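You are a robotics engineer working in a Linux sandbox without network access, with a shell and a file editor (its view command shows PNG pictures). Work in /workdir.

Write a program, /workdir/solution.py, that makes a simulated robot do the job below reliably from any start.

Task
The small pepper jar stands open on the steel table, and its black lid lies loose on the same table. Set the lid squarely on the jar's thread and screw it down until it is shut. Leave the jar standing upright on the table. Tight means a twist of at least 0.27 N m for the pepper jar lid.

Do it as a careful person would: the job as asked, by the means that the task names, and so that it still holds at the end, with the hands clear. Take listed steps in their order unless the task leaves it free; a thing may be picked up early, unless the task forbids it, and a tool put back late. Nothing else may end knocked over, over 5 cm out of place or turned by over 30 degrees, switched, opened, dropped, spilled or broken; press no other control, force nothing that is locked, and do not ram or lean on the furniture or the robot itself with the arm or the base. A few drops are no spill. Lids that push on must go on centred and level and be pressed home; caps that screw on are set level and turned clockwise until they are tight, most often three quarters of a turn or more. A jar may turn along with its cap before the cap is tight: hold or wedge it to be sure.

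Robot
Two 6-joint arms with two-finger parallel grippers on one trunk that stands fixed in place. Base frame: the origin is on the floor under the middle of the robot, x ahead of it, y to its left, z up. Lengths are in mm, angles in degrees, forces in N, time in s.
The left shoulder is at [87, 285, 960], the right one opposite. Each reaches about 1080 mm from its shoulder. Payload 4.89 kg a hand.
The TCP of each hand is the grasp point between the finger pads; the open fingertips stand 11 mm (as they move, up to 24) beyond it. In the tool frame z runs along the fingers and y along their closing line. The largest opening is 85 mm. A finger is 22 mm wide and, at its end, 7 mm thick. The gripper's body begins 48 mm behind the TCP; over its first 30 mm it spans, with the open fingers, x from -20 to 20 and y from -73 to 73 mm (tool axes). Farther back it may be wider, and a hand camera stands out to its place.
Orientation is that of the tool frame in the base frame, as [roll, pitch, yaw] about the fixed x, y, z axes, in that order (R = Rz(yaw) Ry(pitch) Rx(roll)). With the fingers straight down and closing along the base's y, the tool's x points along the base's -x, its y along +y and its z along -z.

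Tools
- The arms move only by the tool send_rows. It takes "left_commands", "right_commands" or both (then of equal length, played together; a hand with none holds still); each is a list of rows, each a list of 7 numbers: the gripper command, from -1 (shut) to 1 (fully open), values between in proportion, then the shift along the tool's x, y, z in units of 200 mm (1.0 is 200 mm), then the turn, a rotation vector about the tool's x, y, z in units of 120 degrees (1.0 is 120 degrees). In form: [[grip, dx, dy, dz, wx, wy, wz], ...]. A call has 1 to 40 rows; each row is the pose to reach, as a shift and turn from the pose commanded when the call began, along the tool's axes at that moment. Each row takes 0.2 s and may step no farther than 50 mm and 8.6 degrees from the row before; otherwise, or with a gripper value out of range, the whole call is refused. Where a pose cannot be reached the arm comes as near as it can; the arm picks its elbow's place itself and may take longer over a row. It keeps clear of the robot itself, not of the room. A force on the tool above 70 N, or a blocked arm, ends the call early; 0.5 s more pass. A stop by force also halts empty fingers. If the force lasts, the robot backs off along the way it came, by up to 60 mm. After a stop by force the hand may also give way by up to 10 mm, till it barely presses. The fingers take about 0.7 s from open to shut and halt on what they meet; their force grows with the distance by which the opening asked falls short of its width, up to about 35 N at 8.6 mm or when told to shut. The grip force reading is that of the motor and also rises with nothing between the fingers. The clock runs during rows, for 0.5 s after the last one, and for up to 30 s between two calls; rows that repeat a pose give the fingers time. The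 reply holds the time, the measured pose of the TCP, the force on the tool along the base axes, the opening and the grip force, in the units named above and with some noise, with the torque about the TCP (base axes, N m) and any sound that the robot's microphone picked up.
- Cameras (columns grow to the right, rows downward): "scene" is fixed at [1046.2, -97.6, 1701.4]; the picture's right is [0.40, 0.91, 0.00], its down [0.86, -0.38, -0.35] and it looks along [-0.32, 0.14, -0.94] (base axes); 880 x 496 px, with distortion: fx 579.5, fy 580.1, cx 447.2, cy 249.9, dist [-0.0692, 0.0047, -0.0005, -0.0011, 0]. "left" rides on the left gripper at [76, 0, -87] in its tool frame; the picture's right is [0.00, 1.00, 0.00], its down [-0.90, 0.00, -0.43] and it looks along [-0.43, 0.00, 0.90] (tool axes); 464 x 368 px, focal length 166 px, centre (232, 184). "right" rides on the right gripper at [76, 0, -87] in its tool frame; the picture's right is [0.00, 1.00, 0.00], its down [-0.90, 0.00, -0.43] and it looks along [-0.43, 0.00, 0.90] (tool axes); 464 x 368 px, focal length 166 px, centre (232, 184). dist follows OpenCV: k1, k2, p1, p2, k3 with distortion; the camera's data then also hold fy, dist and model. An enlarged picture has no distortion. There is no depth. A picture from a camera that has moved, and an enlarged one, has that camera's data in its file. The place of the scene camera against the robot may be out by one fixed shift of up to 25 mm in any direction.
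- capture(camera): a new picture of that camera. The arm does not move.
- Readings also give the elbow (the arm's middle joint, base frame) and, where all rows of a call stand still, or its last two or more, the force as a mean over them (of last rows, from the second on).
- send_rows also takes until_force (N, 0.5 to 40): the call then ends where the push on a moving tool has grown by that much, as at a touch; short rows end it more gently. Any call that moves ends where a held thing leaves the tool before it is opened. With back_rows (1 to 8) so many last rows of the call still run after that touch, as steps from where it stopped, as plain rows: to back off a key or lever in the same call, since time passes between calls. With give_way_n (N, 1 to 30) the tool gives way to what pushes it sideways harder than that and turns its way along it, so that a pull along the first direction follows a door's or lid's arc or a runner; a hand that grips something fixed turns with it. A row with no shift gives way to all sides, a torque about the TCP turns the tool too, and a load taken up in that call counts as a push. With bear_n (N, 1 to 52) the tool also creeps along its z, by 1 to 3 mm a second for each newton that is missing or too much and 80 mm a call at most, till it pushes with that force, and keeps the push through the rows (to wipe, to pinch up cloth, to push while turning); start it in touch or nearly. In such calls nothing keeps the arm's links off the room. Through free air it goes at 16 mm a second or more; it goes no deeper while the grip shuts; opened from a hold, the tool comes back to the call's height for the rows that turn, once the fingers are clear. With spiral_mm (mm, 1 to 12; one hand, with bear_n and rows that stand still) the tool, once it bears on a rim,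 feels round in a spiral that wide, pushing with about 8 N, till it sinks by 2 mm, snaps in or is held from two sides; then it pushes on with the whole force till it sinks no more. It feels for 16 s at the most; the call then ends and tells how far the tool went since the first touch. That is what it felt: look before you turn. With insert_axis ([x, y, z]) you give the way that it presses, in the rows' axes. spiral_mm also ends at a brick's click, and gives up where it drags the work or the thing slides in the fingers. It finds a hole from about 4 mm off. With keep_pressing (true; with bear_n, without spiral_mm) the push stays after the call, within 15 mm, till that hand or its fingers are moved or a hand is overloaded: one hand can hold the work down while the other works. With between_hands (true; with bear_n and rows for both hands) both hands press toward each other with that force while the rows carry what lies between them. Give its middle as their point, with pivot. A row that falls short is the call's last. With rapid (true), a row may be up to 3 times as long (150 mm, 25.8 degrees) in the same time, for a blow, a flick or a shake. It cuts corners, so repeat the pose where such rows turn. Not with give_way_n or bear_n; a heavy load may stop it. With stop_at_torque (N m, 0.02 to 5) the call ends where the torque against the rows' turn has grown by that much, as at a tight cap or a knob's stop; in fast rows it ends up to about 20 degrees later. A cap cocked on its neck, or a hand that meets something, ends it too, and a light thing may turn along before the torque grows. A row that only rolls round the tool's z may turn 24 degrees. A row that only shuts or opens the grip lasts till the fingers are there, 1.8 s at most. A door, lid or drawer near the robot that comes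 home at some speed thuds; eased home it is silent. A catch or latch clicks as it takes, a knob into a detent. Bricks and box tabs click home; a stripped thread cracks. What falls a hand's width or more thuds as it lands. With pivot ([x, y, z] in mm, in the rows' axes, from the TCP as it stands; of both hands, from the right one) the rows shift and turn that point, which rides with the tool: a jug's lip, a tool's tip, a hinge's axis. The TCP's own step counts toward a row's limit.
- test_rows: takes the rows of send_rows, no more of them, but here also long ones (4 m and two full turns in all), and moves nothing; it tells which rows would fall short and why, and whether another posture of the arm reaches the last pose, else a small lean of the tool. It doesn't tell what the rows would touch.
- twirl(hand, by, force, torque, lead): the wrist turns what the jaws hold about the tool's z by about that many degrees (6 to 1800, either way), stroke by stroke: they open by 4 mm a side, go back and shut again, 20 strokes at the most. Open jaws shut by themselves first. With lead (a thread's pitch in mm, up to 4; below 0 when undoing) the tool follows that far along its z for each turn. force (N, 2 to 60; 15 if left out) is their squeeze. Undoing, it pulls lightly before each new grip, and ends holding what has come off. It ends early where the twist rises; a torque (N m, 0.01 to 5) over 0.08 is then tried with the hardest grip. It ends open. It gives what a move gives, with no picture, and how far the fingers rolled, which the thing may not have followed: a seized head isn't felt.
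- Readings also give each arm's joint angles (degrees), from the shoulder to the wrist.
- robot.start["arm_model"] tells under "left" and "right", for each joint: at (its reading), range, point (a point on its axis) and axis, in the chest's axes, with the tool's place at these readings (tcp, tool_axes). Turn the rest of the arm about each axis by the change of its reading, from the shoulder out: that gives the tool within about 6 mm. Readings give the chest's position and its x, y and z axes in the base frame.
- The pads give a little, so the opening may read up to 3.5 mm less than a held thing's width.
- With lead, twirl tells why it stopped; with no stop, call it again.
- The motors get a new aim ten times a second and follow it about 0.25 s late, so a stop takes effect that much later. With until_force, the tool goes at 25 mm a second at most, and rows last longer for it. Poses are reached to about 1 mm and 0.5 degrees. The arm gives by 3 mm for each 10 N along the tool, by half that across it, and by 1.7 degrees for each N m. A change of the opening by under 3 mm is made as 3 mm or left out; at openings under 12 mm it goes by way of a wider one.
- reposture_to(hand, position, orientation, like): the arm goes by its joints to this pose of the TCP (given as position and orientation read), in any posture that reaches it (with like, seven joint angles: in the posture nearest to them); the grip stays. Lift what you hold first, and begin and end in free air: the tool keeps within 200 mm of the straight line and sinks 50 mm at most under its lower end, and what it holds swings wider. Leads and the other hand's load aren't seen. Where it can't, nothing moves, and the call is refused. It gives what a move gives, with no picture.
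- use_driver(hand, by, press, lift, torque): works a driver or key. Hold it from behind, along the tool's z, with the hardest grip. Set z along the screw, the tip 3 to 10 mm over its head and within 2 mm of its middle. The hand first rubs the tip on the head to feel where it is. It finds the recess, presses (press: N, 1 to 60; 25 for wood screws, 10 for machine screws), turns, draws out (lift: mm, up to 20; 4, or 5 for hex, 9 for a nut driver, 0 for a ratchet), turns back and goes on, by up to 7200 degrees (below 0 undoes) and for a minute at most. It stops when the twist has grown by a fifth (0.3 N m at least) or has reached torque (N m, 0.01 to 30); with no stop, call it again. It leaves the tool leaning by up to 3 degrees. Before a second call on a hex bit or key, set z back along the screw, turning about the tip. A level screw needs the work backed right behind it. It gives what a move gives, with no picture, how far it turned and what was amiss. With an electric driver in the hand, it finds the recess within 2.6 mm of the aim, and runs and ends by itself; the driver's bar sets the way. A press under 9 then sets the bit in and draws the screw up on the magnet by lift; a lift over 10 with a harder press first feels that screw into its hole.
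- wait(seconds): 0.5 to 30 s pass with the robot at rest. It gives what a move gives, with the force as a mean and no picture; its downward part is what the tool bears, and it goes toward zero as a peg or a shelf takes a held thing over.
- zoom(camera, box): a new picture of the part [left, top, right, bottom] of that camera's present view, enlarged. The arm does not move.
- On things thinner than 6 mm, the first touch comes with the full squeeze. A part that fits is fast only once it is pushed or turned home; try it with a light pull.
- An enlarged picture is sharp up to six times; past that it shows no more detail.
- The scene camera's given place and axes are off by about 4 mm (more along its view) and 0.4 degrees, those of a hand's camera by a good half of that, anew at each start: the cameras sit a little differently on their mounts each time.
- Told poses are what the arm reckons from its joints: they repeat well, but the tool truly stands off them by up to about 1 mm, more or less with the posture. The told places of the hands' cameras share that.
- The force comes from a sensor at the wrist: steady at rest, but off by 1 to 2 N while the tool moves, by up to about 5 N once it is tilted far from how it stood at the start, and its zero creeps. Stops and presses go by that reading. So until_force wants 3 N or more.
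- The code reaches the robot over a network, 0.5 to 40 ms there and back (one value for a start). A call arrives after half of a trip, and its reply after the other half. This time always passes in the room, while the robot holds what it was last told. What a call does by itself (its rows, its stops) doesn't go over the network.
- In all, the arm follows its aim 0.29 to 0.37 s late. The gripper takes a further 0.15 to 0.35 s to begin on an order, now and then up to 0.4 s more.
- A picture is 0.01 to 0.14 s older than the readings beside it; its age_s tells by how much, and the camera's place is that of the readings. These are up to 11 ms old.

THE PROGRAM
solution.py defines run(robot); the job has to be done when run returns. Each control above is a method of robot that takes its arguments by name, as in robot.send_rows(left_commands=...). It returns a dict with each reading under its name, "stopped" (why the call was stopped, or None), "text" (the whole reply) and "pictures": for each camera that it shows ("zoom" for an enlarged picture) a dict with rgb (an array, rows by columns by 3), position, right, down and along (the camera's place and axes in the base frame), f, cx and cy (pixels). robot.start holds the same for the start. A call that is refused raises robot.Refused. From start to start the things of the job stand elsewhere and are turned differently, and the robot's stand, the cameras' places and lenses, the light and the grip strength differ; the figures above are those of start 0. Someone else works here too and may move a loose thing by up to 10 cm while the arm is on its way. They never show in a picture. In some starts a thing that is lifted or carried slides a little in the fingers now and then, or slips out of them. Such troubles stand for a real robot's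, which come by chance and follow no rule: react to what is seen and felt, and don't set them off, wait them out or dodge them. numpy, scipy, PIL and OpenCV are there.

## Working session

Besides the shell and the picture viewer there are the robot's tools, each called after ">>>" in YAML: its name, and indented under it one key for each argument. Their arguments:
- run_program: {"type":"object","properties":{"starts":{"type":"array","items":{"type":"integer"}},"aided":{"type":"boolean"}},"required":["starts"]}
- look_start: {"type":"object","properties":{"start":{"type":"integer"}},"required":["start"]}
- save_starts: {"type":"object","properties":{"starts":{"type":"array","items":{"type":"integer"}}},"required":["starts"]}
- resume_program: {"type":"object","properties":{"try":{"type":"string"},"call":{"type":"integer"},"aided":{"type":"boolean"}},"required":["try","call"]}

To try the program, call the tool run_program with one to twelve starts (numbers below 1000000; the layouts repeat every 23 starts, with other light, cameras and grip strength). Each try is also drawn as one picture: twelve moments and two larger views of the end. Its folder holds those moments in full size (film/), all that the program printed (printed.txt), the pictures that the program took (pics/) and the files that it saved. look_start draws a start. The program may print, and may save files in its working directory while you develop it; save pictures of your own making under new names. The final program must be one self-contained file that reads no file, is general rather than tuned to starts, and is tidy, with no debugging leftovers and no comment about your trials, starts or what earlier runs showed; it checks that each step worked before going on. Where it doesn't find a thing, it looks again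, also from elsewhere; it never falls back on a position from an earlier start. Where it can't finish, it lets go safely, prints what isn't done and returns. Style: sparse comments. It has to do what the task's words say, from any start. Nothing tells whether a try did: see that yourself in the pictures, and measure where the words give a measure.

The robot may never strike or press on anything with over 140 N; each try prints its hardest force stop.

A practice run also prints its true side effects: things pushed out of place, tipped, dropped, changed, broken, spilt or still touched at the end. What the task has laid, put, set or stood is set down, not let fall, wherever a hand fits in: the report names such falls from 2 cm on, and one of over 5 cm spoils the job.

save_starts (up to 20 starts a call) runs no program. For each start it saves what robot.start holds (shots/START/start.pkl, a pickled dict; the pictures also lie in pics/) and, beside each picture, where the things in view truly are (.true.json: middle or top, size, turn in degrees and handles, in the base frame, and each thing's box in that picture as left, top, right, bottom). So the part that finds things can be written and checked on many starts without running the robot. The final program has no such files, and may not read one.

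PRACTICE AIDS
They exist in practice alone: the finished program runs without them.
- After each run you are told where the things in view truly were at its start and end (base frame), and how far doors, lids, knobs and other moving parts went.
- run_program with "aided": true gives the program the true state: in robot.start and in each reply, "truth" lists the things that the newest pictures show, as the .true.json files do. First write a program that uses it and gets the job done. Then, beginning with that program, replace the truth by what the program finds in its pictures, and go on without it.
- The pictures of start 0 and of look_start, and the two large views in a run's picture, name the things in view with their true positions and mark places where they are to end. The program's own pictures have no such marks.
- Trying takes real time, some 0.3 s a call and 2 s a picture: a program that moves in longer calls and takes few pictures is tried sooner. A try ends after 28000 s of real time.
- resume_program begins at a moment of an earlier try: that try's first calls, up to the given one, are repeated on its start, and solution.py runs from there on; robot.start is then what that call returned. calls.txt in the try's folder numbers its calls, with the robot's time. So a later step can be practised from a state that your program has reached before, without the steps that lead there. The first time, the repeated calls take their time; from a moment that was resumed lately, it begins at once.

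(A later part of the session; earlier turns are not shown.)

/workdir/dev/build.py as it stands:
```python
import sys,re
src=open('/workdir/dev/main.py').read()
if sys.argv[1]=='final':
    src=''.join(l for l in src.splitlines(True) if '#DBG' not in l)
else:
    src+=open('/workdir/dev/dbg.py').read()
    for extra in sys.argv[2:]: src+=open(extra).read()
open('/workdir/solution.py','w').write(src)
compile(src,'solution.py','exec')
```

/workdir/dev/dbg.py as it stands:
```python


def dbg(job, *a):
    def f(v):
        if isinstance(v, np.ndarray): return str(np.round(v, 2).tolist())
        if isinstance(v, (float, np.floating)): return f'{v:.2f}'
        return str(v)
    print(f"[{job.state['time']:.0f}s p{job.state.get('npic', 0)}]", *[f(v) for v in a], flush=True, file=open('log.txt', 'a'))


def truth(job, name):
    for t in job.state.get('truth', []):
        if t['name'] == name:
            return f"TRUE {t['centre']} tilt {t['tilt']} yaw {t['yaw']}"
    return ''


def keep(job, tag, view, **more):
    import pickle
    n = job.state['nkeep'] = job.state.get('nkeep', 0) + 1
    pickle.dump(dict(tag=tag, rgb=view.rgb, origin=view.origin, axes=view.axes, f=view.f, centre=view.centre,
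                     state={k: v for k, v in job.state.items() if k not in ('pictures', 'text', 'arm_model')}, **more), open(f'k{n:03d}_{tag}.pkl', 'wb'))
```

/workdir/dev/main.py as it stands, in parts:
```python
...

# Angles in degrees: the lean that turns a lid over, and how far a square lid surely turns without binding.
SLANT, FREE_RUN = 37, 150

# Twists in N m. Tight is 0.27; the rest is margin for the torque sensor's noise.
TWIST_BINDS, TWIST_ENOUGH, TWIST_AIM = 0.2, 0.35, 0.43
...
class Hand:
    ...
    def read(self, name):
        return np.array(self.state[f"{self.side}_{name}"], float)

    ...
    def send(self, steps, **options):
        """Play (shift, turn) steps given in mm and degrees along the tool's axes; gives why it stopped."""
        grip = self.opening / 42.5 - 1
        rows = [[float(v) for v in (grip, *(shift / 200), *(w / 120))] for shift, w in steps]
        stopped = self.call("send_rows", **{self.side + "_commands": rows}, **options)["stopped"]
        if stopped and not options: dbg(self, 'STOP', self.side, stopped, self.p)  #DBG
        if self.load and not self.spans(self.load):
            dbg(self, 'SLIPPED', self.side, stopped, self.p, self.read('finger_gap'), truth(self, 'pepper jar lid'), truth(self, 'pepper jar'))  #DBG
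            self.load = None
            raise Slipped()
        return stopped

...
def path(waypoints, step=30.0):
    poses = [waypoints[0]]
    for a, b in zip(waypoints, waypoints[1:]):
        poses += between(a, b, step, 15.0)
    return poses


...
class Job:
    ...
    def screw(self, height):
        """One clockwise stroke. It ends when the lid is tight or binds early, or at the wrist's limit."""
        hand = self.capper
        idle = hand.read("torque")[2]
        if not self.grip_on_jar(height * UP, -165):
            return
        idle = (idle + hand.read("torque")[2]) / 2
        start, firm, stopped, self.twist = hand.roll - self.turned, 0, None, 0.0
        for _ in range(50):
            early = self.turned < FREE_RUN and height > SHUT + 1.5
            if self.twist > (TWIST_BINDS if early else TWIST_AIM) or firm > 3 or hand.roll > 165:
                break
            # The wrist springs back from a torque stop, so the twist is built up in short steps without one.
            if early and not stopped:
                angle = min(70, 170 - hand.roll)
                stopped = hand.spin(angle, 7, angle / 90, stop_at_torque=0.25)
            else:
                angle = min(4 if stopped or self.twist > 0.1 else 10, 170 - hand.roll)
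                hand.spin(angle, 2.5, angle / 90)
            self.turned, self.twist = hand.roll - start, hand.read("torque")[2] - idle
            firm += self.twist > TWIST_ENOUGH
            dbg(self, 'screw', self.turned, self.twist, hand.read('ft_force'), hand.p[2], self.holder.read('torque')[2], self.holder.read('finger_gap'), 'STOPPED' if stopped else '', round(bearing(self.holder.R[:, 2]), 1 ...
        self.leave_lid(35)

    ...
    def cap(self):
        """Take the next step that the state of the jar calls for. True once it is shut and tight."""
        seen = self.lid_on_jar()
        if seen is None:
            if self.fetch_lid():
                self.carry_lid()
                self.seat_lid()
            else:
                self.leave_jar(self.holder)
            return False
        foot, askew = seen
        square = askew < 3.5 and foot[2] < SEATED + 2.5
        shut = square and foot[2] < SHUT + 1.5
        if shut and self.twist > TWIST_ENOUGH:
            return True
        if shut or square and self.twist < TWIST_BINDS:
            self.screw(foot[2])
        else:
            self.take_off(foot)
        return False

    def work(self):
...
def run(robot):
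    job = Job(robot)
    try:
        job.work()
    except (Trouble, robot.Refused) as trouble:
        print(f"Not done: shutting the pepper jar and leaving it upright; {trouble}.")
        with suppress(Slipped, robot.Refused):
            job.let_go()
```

>>> run_program:
  starts: [610001,610002,610003,610004,610005,610006,610007,610008,610009,610010,610011,610012]
  aided: true

```text
start 610001: the program ran to its end; ended at 185 s after 102 calls; force stops 0; side effects: none; picture: runs/035_start610001/film.png
truly, at the start (base frame, mm): pepper jar middle [920.0, 358.0, 777.0], turned 167.0 degrees; rice wine bottle middle [782.0, 452.0, 870.0], turned 0.0 degrees; rice wine bottle middle [796.0, 624.0, 890.0], turned 0.0 degrees; pepper jar lid middle [900.0, -120.0, 728.0], turned 0.0 degrees
truly, at the end (base frame, mm): pepper jar middle [733.0, 161.0, 777.0], turned 116.0 degrees; pepper jar lid middle [733.0, 161.0, 829.0], turned 96.0 degrees; rice wine bottle middle [782.0, 452.0, 870.0], turned 0.0 degrees

start 610002: the program ran to its end; ended at 210 s after 124 calls; force stops 0; side effects: none; picture: runs/035_start610002/film.png
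truly, at the start (base frame, mm): pepper jar middle [995.0, 22.0, 777.0], turned 103.0 degrees; rice wine bottle middle [785.0, 346.0, 870.0], turned 0.0 degrees; rice wine bottle middle [799.0, 518.0, 890.0], turned 0.0 degrees
truly, at the end (base frame, mm): pepper jar middle [846.0, -17.0, 777.0], turned 95.0 degrees; pepper jar lid middle [846.0, -17.0, 829.0], turned 88.0 degrees; rice wine bottle middle [785.0, 346.0, 870.0], turned 0.0 degrees

start 610003: the program ran to its end; ended at 193 s after 114 calls; force stops 0; side effects: none; picture: runs/035_start610003/film.png
truly, at the start (base frame, mm): pepper jar middle [830.0, 118.0, 777.0], turned -29.0 degrees; rice wine bottle middle [795.0, 396.0, 870.0], turned 0.0 degrees; rice wine bottle middle [809.0, 568.0, 890.0], turned 0.0 degrees; pepper jar lid middle [950.0, -70.0, 728.0], turned 0.0 degrees
truly, at the end (base frame, mm): pepper jar middle [788.0, 82.0, 777.0], turned -19.0 degrees; pepper jar lid middle [788.0, 82.0, 829.0], turned 94.0 degrees; rice wine bottle middle [795.0, 396.0, 870.0], turned 0.0 degrees

start 610004: the program ran to its end; ended at 186 s after 108 calls; force stops 0; side effects: none; picture: runs/035_start610004/film.png
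truly, at the start (base frame, mm): pepper jar middle [991.0, 140.0, 777.0], turned -90.0 degrees; pepper jar lid middle [950.0, -20.0, 728.0], turned 0.0 degrees; rice wine bottle middle [946.0, 446.0, 870.0], turned 0.0 degrees
truly, at the end (base frame, mm): pepper jar middle [787.0, 83.0, 777.0], turned -79.0 degrees; pepper jar lid middle [787.0, 83.0, 829.0], turned 93.0 degrees; rice wine bottle middle [946.0, 446.0, 870.0], turned 0.0 degrees

start 610005: the program ran to its end; ended at 181 s after 105 calls; force stops 0; side effects: none; picture: runs/035_start610005/film.png
truly, at the start (base frame, mm): pepper jar middle [905.0, -103.0, 777.0], turned -21.0 degrees
truly, at the end (base frame, mm): pepper jar middle [848.0, -18.0, 777.0], turned 4.0 degrees; pepper jar lid middle [848.0, -18.0, 829.0], turned 98.0 degrees; rice wine bottle middle [985.0, 346.0, 870.0], turned 0.0 degrees

start 610006: the program ran to its end; ended at 189 s after 107 calls; force stops 0; side effects: none; picture: runs/035_start610006/film.png
truly, at the start (base frame, mm): pepper jar middle [1030.0, 169.0, 777.0], turned 125.0 degrees; rice wine bottle middle [1020.0, 346.0, 870.0], turned 0.0 degrees; rice wine bottle middle [1034.0, 518.0, 890.0], turned 0.0 degrees
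truly, at the end (base frame, mm): pepper jar middle [803.0, 39.0, 777.0], turned 101.0 degrees; pepper jar lid middle [803.0, 39.0, 829.0], turned 95.0 degrees; rice wine bottle middle [1020.0, 346.0, 870.0], turned 0.0 degrees

start 610007: the program ran to its end; ended at 172 s after 101 calls; force stops 0; side effects: none; picture: runs/035_start610007/film.png
truly, at the start (base frame, mm): pepper jar middle [1020.0, -10.0, 777.0], turned 94.0 degrees
truly, at the end (base frame, mm): pepper jar middle [811.0, 39.0, 777.0], turned 111.0 degrees; pepper jar lid middle [811.0, 39.0, 829.0], turned 98.0 degrees

start 610008: the program ran to its end; ended at 181 s after 109 calls; force stops 0; side effects: none; picture: runs/035_start610008/film.png
truly, at the start (base frame, mm): pepper jar middle [773.0, 258.0, 777.0], turned 56.0 degrees; rice wine bottle middle [832.0, 520.0, 870.0], turned 0.0 degrees; rice wine bottle middle [846.0, 692.0, 890.0], turned 0.0 degrees
truly, at the end (base frame, mm): pepper jar middle [748.0, 118.0, 777.0], turned 65.0 degrees; pepper jar lid middle [748.0, 118.0, 829.0], turned 98.0 degrees; rice wine bottle middle [832.0, 520.0, 870.0], turned 0.0 degrees

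start 610009: the program ran to its end; ended at 182 s after 112 calls; force stops 0; side effects: none; picture: runs/035_start610009/film.png
truly, at the start (base frame, mm): pepper jar middle [776.0, 133.0, 777.0], turned -113.0 degrees; rice wine bottle middle [847.0, 396.0, 870.0], turned 0.0 degrees; rice wine bottle middle [861.0, 568.0, 890.0], turned 0.0 degrees
truly, at the end (base frame, mm): pepper jar middle [791.0, 79.0, 777.0], turned -97.0 degrees; pepper jar lid middle [791.0, 79.0, 829.0], turned 95.0 degrees; rice wine bottle middle [847.0, 396.0, 870.0], turned 0.0 degrees

start 610010: the program ran to its end; ended at 200 s after 114 calls; force stops 0; side effects: none; picture: runs/035_start610010/film.png
truly, at the start (base frame, mm): pepper jar middle [887.0, 137.0, 777.0], turned -126.0 degrees; rice wine bottle middle [832.0, 417.0, 870.0], turned 0.0 degrees; rice wine bottle middle [846.0, 589.0, 890.0], turned 0.0 degrees
truly, at the end (base frame, mm): pepper jar middle [797.0, 80.0, 777.0], turned -115.0 degrees; pepper jar lid middle [797.0, 80.0, 829.0], turned 92.0 degrees; rice wine bottle middle [832.0, 417.0, 870.0], turned 0.0 degrees

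start 610011: the program ran to its end; ended at 184 s after 107 calls; force stops 0; side effects: none; picture: runs/035_start610011/film.png
truly, at the start (base frame, mm): pepper jar middle [819.0, -90.0, 777.0], turned 60.0 degrees
truly, at the end (base frame, mm): pepper jar middle [730.0, -17.0, 777.0], turned 83.0 degrees; pepper jar lid middle [730.0, -17.0, 829.0], turned 99.0 degrees

start 610012: the program ran to its end; ended at 186 s after 109 calls; force stops 0; side effects: none; picture: runs/035_start610012/film.png
truly, at the start (base frame, mm): pepper jar middle [715.0, 88.0, 777.0], turned 128.0 degrees; rice wine bottle middle [820.0, 396.0, 870.0], turned 0.0 degrees; rice wine bottle middle [834.0, 568.0, 890.0], turned 0.0 degrees
truly, at the end (base frame, mm): pepper jar middle [717.0, 89.0, 777.0], turned 150.0 degrees; pepper jar lid middle [717.0, 89.0, 829.0], turned 96.0 degrees; rice wine bottle middle [820.0, 396.0, 870.0], turned 0.0 degrees
```

```bash
cd /workdir && python3 - <<'E'
import glob,re
for d in sorted(glob.glob('runs/035_*')):
    t=open(d+'/log.txt').read(); out=[]
    for l in t.splitlines():
        if 'INJECT' in l: out.append(l.split('INJECT')[1])
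        m=re.search(r'\] screw (\S+) (\S+)',l)
        if m: out.append(f"{float(m[1]):.0f}:{m[2]}"+('!' if 'STOPPED' in l else ''))
        if 'on jar' in l: out.append('|'+re.search(r'lid \[.*?, .*?, (.*?)\]',l)[1]+'|')
    print(d[-6:],open(d+'/printed.txt').read().strip(),*out)
E
python3 dev/odd.py 035
```

```text
610001   early 136.34 |102.81| 10:0.04 20:0.06 30:0.06 40:0.01 50:0.06 60:0.04 70:0.07 80:0.04 90:0.04 100:0.01 110:0.10 113:0.20 117:0.27 121:0.34 125:0.42 129:0.49 |101.41|
610002   pre 9.05 |104.32| 70:0.03 140:0.01 210:0.03 220:0.03 230:0.03 240:0.18 243:0.24 247:0.32 251:0.39 255:0.48 |101.42|
610003   pre 5.11 |104.64| 70:0.03 140:0.04 210:0.04 220:0.04 230:0.04 240:0.10 249:0.27 253:0.33 257:0.40 261:0.46 |101.52|
610004   hit 57.39 |103.67| 70:0.06 140:-0.01 199:-0.33! 202:0.38! 205:0.42! 209:0.48! |101.08|
610005   hit 48.84 |103.78| 70:0.05 140:0.05 207:-0.36! 210:0.38! 214:0.45! |101.39|
610006   pre 7.83 |104.54| 70:0.04 140:0.02 210:0.04 220:0.05 229:0.01 240:0.15 244:0.23 247:0.30 251:0.38 255:0.46 |101.6|
610007   hit 66.46 |103.52| 70:0.01 140:0.01 191:-0.34! 193:0.39! 197:0.46! |101.7|
610008   hit 82.70 |103.68| 70:0.03 140:0.03 174:-0.34! 176:0.36! 180:0.43! |101.6|
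610009   pre 4.64 |104.57| 70:0.02 140:0.02 210:0.04 220:-0.01 230:-0.01 240:0.10 249:0.28 253:0.34 257:0.42 261:0.48 |101.71|
610010   early 173.87 |102.4| 10:0.03 20:0.03 30:0.04 40:0.03 50:0.03 60:0.04 70:0.08 80:0.27 83:0.35 88:0.42 91:0.48 |101.49|
610011   pre 4.22 |104.38| 70:0.04 140:0.04 210:0.06 220:0.07 230:0.07 240:0.09 249:0.28 253:0.36 257:0.43 |101.53|
610012   pre 9.40 |104.56| 70:0.05 140:0.06 210:0.06 220:0.05 230:0.01 239:0.17 243:0.26 247:0.34 251:0.40 255:0.47 |101.21|
610002 pinches 3 [88s p18] STOP right stopped in row 6 (right hand): the held thing left the tool; the commanded pose is now th [88s p18] SLIPPED right stopped in row 6 (right hand): the held thing left the tool; the commanded pose is now [98s p21] search near [970.2, -135.2, 720.0] 0.98
610004 [171s p22] screw 198.90 -0.33 [-0.3, -0.1, -0.4] 844.90 0.11 50.4 STOPPED -4.70 TRUE [788.0, 83.0, 830.0] tilt [172s p22] screw 201.60 0.38 [0.3, 0.5, -0.3] 844.90 -0.58 50.4 STOPPED -5.90 TRUE [788.0, 83.0, 830.0] tilt 1 [174s p22] screw 205.40 0.42 [0.1, 0.3, -0.7] 844.80 -0.64 50.4 STOPPED -6.10 TRUE [788.0, 83.0, 830.0] tilt 1 [175s p22] screw 209.40 0.48 [0.0, 0.8, -0.4] 844.80 -0.68 49.9 STOPPED -6.10 TRUE [788.0, 83.0, 830.0] tilt 1
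610005 [167s p22] screw 207.30 -0.36 [-0.4, 1.6, 0.8] 844.70 0.80 50.0 STOPPED -9.30 TRUE [848.0, -18.0, 829.0] tilt  [168s p22] screw 210.00 0.38 [-1.3, 0.2, -0.1] 844.70 0.06 50.0 STOPPED -10.70 TRUE [848.0, -18.0, 829.0] tilt [170s p22] screw 213.80 0.45 [0.0, 0.3, 0.0] 844.70 -0.01 50.0 STOPPED -10.70 TRUE [848.0, -18.0, 829.0] tilt 
610007 [159s p22] screw 190.60 -0.34 [-0.7, 0.5, 0.7] 845.30 -0.12 51.7 STOPPED -6.70 TRUE [810.0, 40.0, 830.0] tilt  [161s p22] screw 193.20 0.39 [-0.8, -0.6, 1.0] 845.30 -0.87 51.7 STOPPED -8.10 TRUE [810.0, 40.0, 830.0] tilt  [162s p22] screw 197.00 0.46 [-1.1, -0.8, 0.6] 845.00 -0.92 51.7 STOPPED -8.10 TRUE [810.0, 40.0, 830.0] tilt 
610008 [168s p22] screw 173.60 -0.34 [-0.1, 0.5, 0.4] 845.20 0.04 50.8 STOPPED -3.00 TRUE [748.0, 119.0, 830.0] tilt  [169s p22] screw 176.40 0.36 [-0.7, -0.5, 1.6] 845.20 -0.71 50.8 STOPPED -4.30 TRUE [747.0, 119.0, 829.0] tilt [171s p22] screw 180.20 0.43 [0.6, 0.0, 0.5] 845.20 -0.77 50.8 STOPPED -4.40 TRUE [747.0, 119.0, 829.0] tilt 0
610010 down 783.0
```

```bash
cd /workdir && python3 - <<'E'
s=open('dev/main.py').read()
def rep(a,b):
    global s
    assert s.count(a)==1,a
    s=s.replace(a,b)
rep("""# Angles in degrees: the lean that turns a lid over, and how far a square lid surely turns without binding.
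SLANT, FREE_RUN = 37, 150
""","""# Angles in degrees: the lean that turns a lid over; the least and the most that a square lid turns until it is shut.
SLANT = 37
LEAST_TURN, MOST_TURN = 150, 650
""")
rep("self.turned < FREE_RUN","self.turned < LEAST_TURN")
rep("if shut or square and self.twist < TWIST_BINDS:","if shut or square and self.twist < TWIST_BINDS and self.turned < MOST_TURN:")
rep("""        job.work()
""","""        job.work()
        print(f"Done: the lid is shut with a twist of {job.twist:.2f} N m, and the jar stands on the table.")
""")
open('dev/main.py','w').write(s)
E
python3 dev/build.py final && grep -nE "dbg|truth|open\(|#DBG|keep\(" solution.py; awk 'length>120' solution.py; tail -12 solution.py; md5sum solution.py; cp solution.py dev/final_2.py; cp dev/main.py dev/main_v8.py
```

```text
                self.leave_jar(hand)


def run(robot):
    job = Job(robot)
    try:
        job.work()
        print(f"Done: the lid is shut with a twist of {job.twist:.2f} N m, and the jar stands on the table.")
    except (Trouble, robot.Refused) as trouble:
        print(f"Not done: shutting the pepper jar and leaving it upright; {trouble}.")
        with suppress(Slipped, robot.Refused):
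            job.let_go()
2a21441163a0b89a42c2daab81473a71  solution.py
```

>>> run_program:
  starts: [620001,620002,620003,620004,620005,620006,620007,620008,620009,620010,620011,620012]
  aided: false

```text
start 620001: the program ran to its end; ended at 182 s after 103 calls; force stops 0; side effects: none; picture: runs/036_start620001/film.png
truly, at the start (base frame, mm): pepper jar middle [795.0, 407.0, 777.0], turned 166.0 degrees; rice wine bottle middle [832.0, 533.0, 870.0], turned 0.0 degrees
truly, at the end (base frame, mm): pepper jar middle [751.0, 118.0, 777.0], turned 111.0 degrees; pepper jar lid middle [751.0, 118.0, 829.0], turned 95.0 degrees; rice wine bottle middle [832.0, 533.0, 870.0], turned 0.0 degrees
Done: the lid is shut with a twist of 0.48 N m, and the jar stands on the table.

start 620002: the program ran to its end; ended at 170 s after 98 calls; force stops 0; side effects: none; picture: runs/036_start620002/film.png
truly, at the start (base frame, mm): pepper jar middle [781.0, 78.0, 777.0], turned 115.0 degrees
truly, at the end (base frame, mm): pepper jar middle [783.0, 80.0, 777.0], turned 134.0 degrees; pepper jar lid middle [783.0, 80.0, 829.0], turned 96.0 degrees; rice wine bottle middle [880.0, 446.0, 870.0], turned 0.0 degrees
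Done: the lid is shut with a twist of 0.46 N m, and the jar stands on the table.

start 620003: the program ran to its end; ended at 182 s after 108 calls; force stops 0; side effects: none; picture: runs/036_start620003/film.png
truly, at the start (base frame, mm): pepper jar middle [890.0, 87.0, 777.0], turned -155.0 degrees; rice wine bottle middle [832.0, 377.0, 870.0], turned 0.0 degrees; rice wine bottle middle [846.0, 549.0, 890.0], turned 0.0 degrees
truly, at the end (base frame, mm): pepper jar middle [791.0, 77.0, 777.0], turned -157.0 degrees; pepper jar lid middle [791.0, 77.0, 829.0], turned 95.0 degrees; rice wine bottle middle [832.0, 377.0, 870.0], turned 0.0 degrees
Done: the lid is shut with a twist of 0.50 N m, and the jar stands on the table.

start 620004: the program ran to its end; ended at 174 s after 103 calls; force stops 0; side effects: none; picture: runs/036_start620004/film.png
truly, at the start (base frame, mm): pepper jar middle [831.0, 327.0, 777.0], turned -98.0 degrees; rice wine bottle middle [782.0, 485.0, 870.0], turned 0.0 degrees; rice wine bottle middle [796.0, 657.0, 890.0], turned 0.0 degrees; pepper jar lid middle [900.0, -70.0, 728.0], turned 0.0 degrees
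truly, at the end (base frame, mm): pepper jar middle [688.0, 199.0, 777.0], turned -137.0 degrees; pepper jar lid middle [688.0, 199.0, 829.0], turned 98.0 degrees; rice wine bottle middle [782.0, 485.0, 870.0], turned 0.0 degrees
Done: the lid is shut with a twist of 0.43 N m, and the jar stands on the table.

start 620005: the program ran to its end; ended at 170 s after 100 calls; force stops 0; side effects: none; picture: runs/036_start620005/film.png
truly, at the start (base frame, mm): pepper jar middle [709.0, 202.0, 777.0], turned 107.0 degrees; rice wine bottle middle [782.0, 631.0, 870.0], turned 0.0 degrees; pepper jar lid middle [900.0, -20.0, 728.0], turned 0.0 degrees
truly, at the end (base frame, mm): pepper jar middle [689.0, 201.0, 777.0], turned 128.0 degrees; pepper jar lid middle [689.0, 201.0, 829.0], turned 99.0 degrees
Done: the lid is shut with a twist of 0.45 N m, and the jar stands on the table.

start 620006: the program ran to its end; ended at 158 s after 90 calls; force stops 0; side effects: none; picture: runs/036_start620006/film.png
truly, at the start (base frame, mm): pepper jar middle [920.0, 358.0, 777.0], turned 167.0 degrees; rice wine bottle middle [782.0, 452.0, 870.0], turned 0.0 degrees; rice wine bottle middle [796.0, 624.0, 890.0], turned 0.0 degrees
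truly, at the end (base frame, mm): pepper jar middle [726.0, 159.0, 777.0], turned 112.0 degrees; pepper jar lid middle [726.0, 159.0, 829.0], turned 89.0 degrees; rice wine bottle middle [782.0, 452.0, 870.0], turned 0.0 degrees
Done: the lid is shut with a twist of 0.49 N m, and the jar stands on the table.

start 620007: the program ran to its end; ended at 174 s after 100 calls; force stops 0; side effects: none; picture: runs/036_start620007/film.png
truly, at the start (base frame, mm): pepper jar middle [995.0, 22.0, 777.0], turned 103.0 degrees; rice wine bottle middle [785.0, 346.0, 870.0], turned 0.0 degrees; rice wine bottle middle [799.0, 518.0, 890.0], turned 0.0 degrees
truly, at the end (base frame, mm): pepper jar middle [849.0, -21.0, 777.0], turned 92.0 degrees; pepper jar lid middle [849.0, -21.0, 829.0], turned 87.0 degrees; rice wine bottle middle [785.0, 346.0, 870.0], turned 0.0 degrees
Done: the lid is shut with a twist of 0.49 N m, and the jar stands on the table.

start 620008: the program ran to its end; ended at 166 s after 96 calls; force stops 0; side effects: none; picture: runs/036_start620008/film.png
truly, at the start (base frame, mm): pepper jar middle [830.0, 118.0, 777.0], turned -29.0 degrees; rice wine bottle middle [795.0, 396.0, 870.0], turned 0.0 degrees; rice wine bottle middle [809.0, 568.0, 890.0], turned 0.0 degrees
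truly, at the end (base frame, mm): pepper jar middle [790.0, 80.0, 777.0], turned -18.0 degrees; pepper jar lid middle [790.0, 80.0, 829.0], turned 95.0 degrees; rice wine bottle middle [795.0, 396.0, 870.0], turned 0.0 degrees
Done: the lid is shut with a twist of 0.43 N m, and the jar stands on the table.

start 620009: the program ran to its end; ended at 165 s after 98 calls; force stops 0; side effects: none; picture: runs/036_start620009/film.png
truly, at the start (base frame, mm): pepper jar middle [991.0, 140.0, 777.0], turned -90.0 degrees; rice wine bottle middle [946.0, 446.0, 870.0], turned 0.0 degrees
truly, at the end (base frame, mm): pepper jar middle [786.0, 78.0, 777.0], turned -80.0 degrees; pepper jar lid middle [786.0, 78.0, 829.0], turned 96.0 degrees; rice wine bottle middle [946.0, 446.0, 870.0], turned 0.0 degrees
Done: the lid is shut with a twist of 0.49 N m, and the jar stands on the table.

start 620010: the program ran to its end; ended at 172 s after 103 calls; force stops 0; side effects: none; picture: runs/036_start620010/film.png
truly, at the start (base frame, mm): pepper jar middle [905.0, -103.0, 777.0], turned -21.0 degrees
truly, at the end (base frame, mm): pepper jar middle [859.0, -25.0, 777.0], turned -3.0 degrees; pepper jar lid middle [859.0, -25.0, 829.0], turned 96.0 degrees; rice wine bottle middle [985.0, 346.0, 870.0], turned 0.0 degrees
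Done: the lid is shut with a twist of 0.50 N m, and the jar stands on the table.

start 620011: the program ran to its end; ended at 169 s after 98 calls; force stops 0; side effects: none; picture: runs/036_start620011/film.png
truly, at the start (base frame, mm): pepper jar middle [1030.0, 169.0, 777.0], turned 125.0 degrees; rice wine bottle middle [1020.0, 346.0, 870.0], turned 0.0 degrees; rice wine bottle middle [1034.0, 518.0, 890.0], turned 0.0 degrees
truly, at the end (base frame, mm): pepper jar middle [808.0, 38.0, 777.0], turned 100.0 degrees; pepper jar lid middle [808.0, 38.0, 829.0], turned 95.0 degrees; rice wine bottle middle [1020.0, 346.0, 870.0], turned 0.0 degrees
Done: the lid is shut with a twist of 0.52 N m, and the jar stands on the table.

start 620012: the program ran to its end; ended at 170 s after 101 calls; force stops 0; side effects: none; picture: runs/036_start620012/film.png
truly, at the start (base frame, mm): pepper jar middle [1020.0, -10.0, 777.0], turned 94.0 degrees; pepper jar lid middle [950.0, -70.0, 728.0], turned 0.0 degrees
truly, at the end (base frame, mm): pepper jar middle [806.0, 21.0, 777.0], turned 110.0 degrees; pepper jar lid middle [806.0, 21.0, 829.0], turned 100.0 degrees
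Done: the lid is shut with a twist of 0.43 N m, and the jar stands on the table.
```

>>> run_program:
  starts: [620013,620014,620015,620016,620017,620018,620019,620020,620021,620022,620023,620024]
  aided: false

```text
start 620013: the program ran to its end; ended at 167 s after 101 calls; force stops 0; side effects: none; picture: runs/037_start620013/film.png
truly, at the start (base frame, mm): pepper jar middle [773.0, 258.0, 777.0], turned 56.0 degrees
truly, at the end (base frame, mm): pepper jar middle [734.0, 161.0, 777.0], turned 69.0 degrees; pepper jar lid middle [734.0, 161.0, 829.0], turned 95.0 degrees; rice wine bottle middle [832.0, 520.0, 870.0], turned 0.0 degrees
Done: the lid is shut with a twist of 0.52 N m, and the jar stands on the table.

start 620014: the program ran to its end; ended at 167 s after 95 calls; force stops 0; side effects: none; picture: runs/037_start620014/film.png
truly, at the start (base frame, mm): pepper jar middle [776.0, 133.0, 777.0], turned -113.0 degrees; rice wine bottle middle [847.0, 396.0, 870.0], turned 0.0 degrees; rice wine bottle middle [861.0, 568.0, 890.0], turned 0.0 degrees
truly, at the end (base frame, mm): pepper jar middle [785.0, 79.0, 777.0], turned -96.0 degrees; pepper jar lid middle [785.0, 79.0, 829.0], turned 96.0 degrees; rice wine bottle middle [847.0, 396.0, 870.0], turned 0.0 degrees
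Done: the lid is shut with a twist of 0.51 N m, and the jar stands on the table.

start 620015: the program ran to its end; ended at 171 s after 98 calls; force stops 0; side effects: none; picture: runs/037_start620015/film.png
truly, at the start (base frame, mm): pepper jar middle [887.0, 137.0, 777.0], turned -126.0 degrees; rice wine bottle middle [832.0, 417.0, 870.0], turned 0.0 degrees; rice wine bottle middle [846.0, 589.0, 890.0], turned 0.0 degrees
truly, at the end (base frame, mm): pepper jar middle [792.0, 80.0, 777.0], turned -116.0 degrees; pepper jar lid middle [792.0, 80.0, 829.0], turned 99.0 degrees; rice wine bottle middle [832.0, 417.0, 870.0], turned 0.0 degrees
Done: the lid is shut with a twist of 0.43 N m, and the jar stands on the table.

start 620016: the program ran to its end; ended at 173 s after 102 calls; force stops 0; side effects: none; picture: runs/037_start620016/film.png
truly, at the start (base frame, mm): pepper jar middle [819.0, -90.0, 777.0], turned 60.0 degrees; rice wine bottle middle [875.0, 396.0, 870.0], turned 0.0 degrees; rice wine bottle middle [888.0, 568.0, 890.0], turned 0.0 degrees
truly, at the end (base frame, mm): pepper jar middle [734.0, -18.0, 777.0], turned 85.0 degrees; pepper jar lid middle [734.0, -18.0, 829.0], turned 96.0 degrees
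Done: the lid is shut with a twist of 0.48 N m, and the jar stands on the table.

start 620017: the program ran to its end; ended at 176 s after 102 calls; force stops 0; side effects: none; picture: runs/037_start620017/film.png
truly, at the start (base frame, mm): pepper jar middle [715.0, 88.0, 777.0], turned 128.0 degrees; rice wine bottle middle [820.0, 396.0, 870.0], turned 0.0 degrees; pepper jar lid middle [900.0, -70.0, 728.0], turned 0.0 degrees; rice wine bottle middle [834.0, 568.0, 890.0], turned 0.0 degrees
truly, at the end (base frame, mm): pepper jar middle [721.0, 83.0, 777.0], turned 153.0 degrees; pepper jar lid middle [721.0, 83.0, 829.0], turned 95.0 degrees; rice wine bottle middle [820.0, 396.0, 870.0], turned 0.0 degrees
Done: the lid is shut with a twist of 0.49 N m, and the jar stands on the table.

start 620018: the program ran to its end; ended at 174 s after 104 calls; force stops 0; side effects: none; picture: runs/037_start620018/film.png
truly, at the start (base frame, mm): pepper jar middle [857.0, 141.0, 777.0], turned 174.0 degrees; rice wine bottle middle [832.0, 562.0, 870.0], turned 0.0 degrees
truly, at the end (base frame, mm): pepper jar middle [785.0, 81.0, 777.0], turned -171.0 degrees; pepper jar lid middle [785.0, 81.0, 829.0], turned 95.0 degrees
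Done: the lid is shut with a twist of 0.51 N m, and the jar stands on the table.

start 620019: the program ran to its end; ended at 180 s after 103 calls; force stops 0; side effects: none; picture: runs/037_start620019/film.png
truly, at the start (base frame, mm): pepper jar middle [740.0, 285.0, 777.0], turned 47.0 degrees; rice wine bottle middle [832.0, 461.0, 870.0], turned 0.0 degrees
truly, at the end (base frame, mm): pepper jar middle [730.0, 160.0, 777.0], turned 45.0 degrees; pepper jar lid middle [730.0, 160.0, 829.0], turned 92.0 degrees; rice wine bottle middle [832.0, 461.0, 870.0], turned 0.0 degrees
Done: the lid is shut with a twist of 0.45 N m, and the jar stands on the table.

start 620020: the program ran to its end; ended at 171 s after 101 calls; force stops 0; side effects: none; picture: runs/037_start620020/film.png
truly, at the start (base frame, mm): pepper jar middle [826.0, 140.0, 777.0], turned 7.0 degrees; rice wine bottle middle [664.0, 396.0, 870.0], turned 0.0 degrees; rice wine bottle middle [678.0, 568.0, 890.0], turned 0.0 degrees; pepper jar lid middle [900.0, -70.0, 728.0], turned 0.0 degrees
truly, at the end (base frame, mm): pepper jar middle [768.0, 99.0, 777.0], turned -14.0 degrees; pepper jar lid middle [768.0, 99.0, 829.0], turned 99.0 degrees; rice wine bottle middle [664.0, 396.0, 870.0], turned 0.0 degrees
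Done: the lid is shut with a twist of 0.45 N m, and the jar stands on the table.

start 620021: the program ran to its end; ended at 156 s after 90 calls; force stops 0; side effects: none; picture: runs/037_start620021/film.png
truly, at the start (base frame, mm): pepper jar middle [989.0, 66.0, 777.0], turned 130.0 degrees; rice wine bottle middle [930.0, 346.0, 870.0], turned 0.0 degrees; rice wine bottle middle [944.0, 518.0, 890.0], turned 0.0 degrees; pepper jar lid middle [900.0, -120.0, 728.0], turned 0.0 degrees
truly, at the end (base frame, mm): pepper jar middle [812.0, 39.0, 777.0], turned 129.0 degrees; pepper jar lid middle [812.0, 39.0, 829.0], turned 86.0 degrees; rice wine bottle middle [930.0, 346.0, 870.0], turned 0.0 degrees
Done: the lid is shut with a twist of 0.50 N m, and the jar stands on the table.

start 620022: the program ran to its end; ended at 165 s after 98 calls; force stops 0; side effects: none; picture: runs/037_start620022/film.png
truly, at the start (base frame, mm): pepper jar middle [866.0, 117.0, 777.0], turned 46.0 degrees; rice wine bottle middle [782.0, 592.0, 870.0], turned 0.0 degrees
truly, at the end (base frame, mm): pepper jar middle [772.0, 98.0, 777.0], turned 61.0 degrees; pepper jar lid middle [772.0, 98.0, 829.0], turned 97.0 degrees
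Done: the lid is shut with a twist of 0.50 N m, and the jar stands on the table.

start 620023: the program ran to its end; ended at 317 s after 192 calls; force stops 0; side effects: none; picture: runs/037_start620023/film.png
truly, at the start (base frame, mm): pepper jar middle [824.0, -16.0, 777.0], turned 96.0 degrees
truly, at the end (base frame, mm): pepper jar middle [842.0, -15.0, 777.0], turned 179.0 degrees; pepper jar lid middle [900.0, -20.0, 728.0], turned 0.0 degrees
Not done: shutting the pepper jar and leaving it upright; the lid could not be picked up.

start 620024: the program ran to its end; ended at 172 s after 101 calls; force stops 0; side effects: none; picture: runs/037_start620024/film.png
truly, at the start (base frame, mm): pepper jar middle [795.0, 407.0, 777.0], turned 166.0 degrees; rice wine bottle middle [832.0, 533.0, 870.0], turned 0.0 degrees; rice wine bottle middle [846.0, 706.0, 890.0], turned 0.0 degrees
truly, at the end (base frame, mm): pepper jar middle [749.0, 120.0, 777.0], turned 102.0 degrees; pepper jar lid middle [749.0, 120.0, 829.0], turned 95.0 degrees; rice wine bottle middle [832.0, 533.0, 870.0], turned 0.0 degrees
Done: the lid is shut with a twist of 0.43 N m, and the jar stands on the table.
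```

```bash
cd /workdir && python3 - <<'E'
from PIL import Image, ImageDraw
import glob,os
fs=sorted(glob.glob('/workdir/runs/037_start620023/pics/*_zoom.png'))
print(len(fs),[os.path.basename(f)[:3] for f in fs])
W,H=266,211
im=Image.new('RGB',(W*6,H*6))
for i,f in enumerate(fs[:36]):
    a=Image.open(f).convert('RGB').resize((W,H)); ImageDraw.Draw(a).text((4,4),os.path.basename(f),fill=(255,255,0))
    im.paste(a,((i%6)*W,(i//6)*H))
im.save('/workdir/dev/m620023.png')
E
awk '{printf "%s %s %s; ", $1,$2,$4}' runs/037_start620023/calls.txt | sed 's/send_rows/r/g'
```

```text
64 ['003', '004', '005', '006', '010', '011', '012', '013', '020', '023', '025', '027', '039', '051', '054', '055', '066', '067', '068', '069', '072', '073', '074', '075', '082', '085', '087', '089', '100', '109', '111', '112', '122', '123', '124', '125', '129', '130', '131', '132', '138', '140', '142', '145', '154', '162', '164', '165', '175', '176', '177', '178', '181', '182', '183', '184', '190', '192', '194', '196', '208', '216', '218', '219']
1 2.5 r; 2 4.7 r; 3 4.7 zoom; 4 4.8 zoom; 5 4.8 zoom; 6 4.8 zoom; 7 7.1 r; 8 9.1 r; 9 9.2 zoom; 10 9.2 zoom; 11 9.2 zoom; 12 9.2 zoom; 13 18.9 r; 14 21.2 r; 15 26.1 reposture_to; 16 29.8 r; 17 29.8 zoom; 18 32.4 r; 19 32.5 zoom; 20 34.5 r; 21 34.5 zoom; 22 36.5 r; 23 36.5 zoom; 24 38.2 r; 25 39.4 r; 26 41.4 r; 27 42.9 r; 28 44.5 r; 29 45.9 r; 30 47.9 r; 31 49.7 r; 32 49.7 zoom; 33 51.4 r; 34 52.6 r; 35 53.8 r; 36 55.1 r; 37 56.9 r; 38 58.5 r; 39 62.6 r; 40 64.6 r; 41 66.4 r; 42 66.5 zoom; 43 70.0 r; 44 70.0 zoom; 45 70.6 zoom; 46 72.2 r; 47 73.9 r; 48 76.5 r; 49 80.8 r; 50 85.7 reposture_to; 51 87.0 r; 52 91.2 r; 53 91.2 zoom; 54 91.2 zoom; 55 91.3 zoom; 56 91.3 zoom; 57 93.6 r; 58 95.6 r; 59 95.6 zoom; 60 95.7 zoom; 61 95.7 zoom; 62 95.7 zoom; 63 101.1 r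; 64 103.4 r; 65 108.3 reposture_to; 66 112.0 r; 67 112.0 zoom; 68 114.6 r; 69 114.6 zoom; 70 116.6 r; 71 116.6 zoom; 72 118.8 r; 73 118.8 zoom; 74 120.4 r; 75 121.6 r; 76 123.4 r; 77 125.1 r; 78 126.5 r; 79 127.9 r; 80 129.9 r; 81 131.5 r; 82 131.5 zoom; 83 133.1 r; 84 135.4 r; 85 136.8 r; 86 140.9 r; 87 142.9 r; 88 144.7 r; 89 144.8 zoom; 90 148.3 r; 91 148.3 zoom; 92 148.9 zoom; 93 150.5 r; 94 152.4 r; 95 155.0 r; 96 159.3 r; 97 164.3 reposture_to; 98 165.6 r; 99 169.8 r; 100 169.8 zoom; 101 169.9 zoom; 102 169.9 zoom; 103 169.9 zoom; 104 172.2 r; 105 174.2 r; 106 174.3 zoom; 107 174.3 zoom; 108 174.3 zoom; 109 174.3 zoom; 110 179.6 r; 111 181.8 r; 112 186.8 reposture_to; 113 190.4 r; 114 190.4 zoom; 115 193.1 r; 116 193.1 zoom; 117 195.1 r; 118 195.2 zoom; 119 197.4 r; 120 197.4 zoom; 121 199.1 r; 122 201.5 r; 123 202.9 r; 124 204.4 r; 125 205.8 r; 126 207.8 r; 127 209.4 r; 128 209.4 zoom; 129 211.1 r; 130 212.9 r; 131 214.5 r; 132 218.6 r; 133 220.6 r; 134 222.5 r; 135 222.5 zoom; 136 226.0 r; 137 226.1 zoom; 138 226.6 zoom; 139 228.2 r; 140 230.1 r; 141 232.7 r; 142 237.2 r; 143 242.1 reposture_to; 144 243.3 r; 145 247.6 r; 146 247.6 zoom; 147 247.6 zoom; 148 247.7 zoom; 149 247.7 zoom; 150 250.0 r; 151 252.0 r; 152 252.0 zoom; 153 252.1 zoom; 154 252.1 zoom; 155 252.1 zoom; 156 257.5 r; 157 259.7 r; 158 264.6 reposture_to; 159 268.3 r; 160 268.3 zoom; 161 270.9 r; 162 270.9 zoom; 163 272.9 r; 164 272.9 zoom; 165 274.8 r; 166 274.9 zoom; 167 276.4 r; 168 277.6 r; 169 278.9 r; 170 280.1 r; 171 282.6 r; 172 284.2 r; 173 285.6 r; 174 287.1 r; 175 289.1 r; 176 290.7 r; 177 290.7 zoom; 178 292.3 r; 179 294.1 r; 180 295.8 r; 181 299.8 r; 182 301.9 r; 183 303.7 r; 184 303.7 zoom; 185 307.2 r; 186 307.2 zoom; 187 307.8 zoom; 188 309.3 r; 189 310.5 r; 190 312.4 r; 191 314.0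 r; 192 316.6 r; 
```

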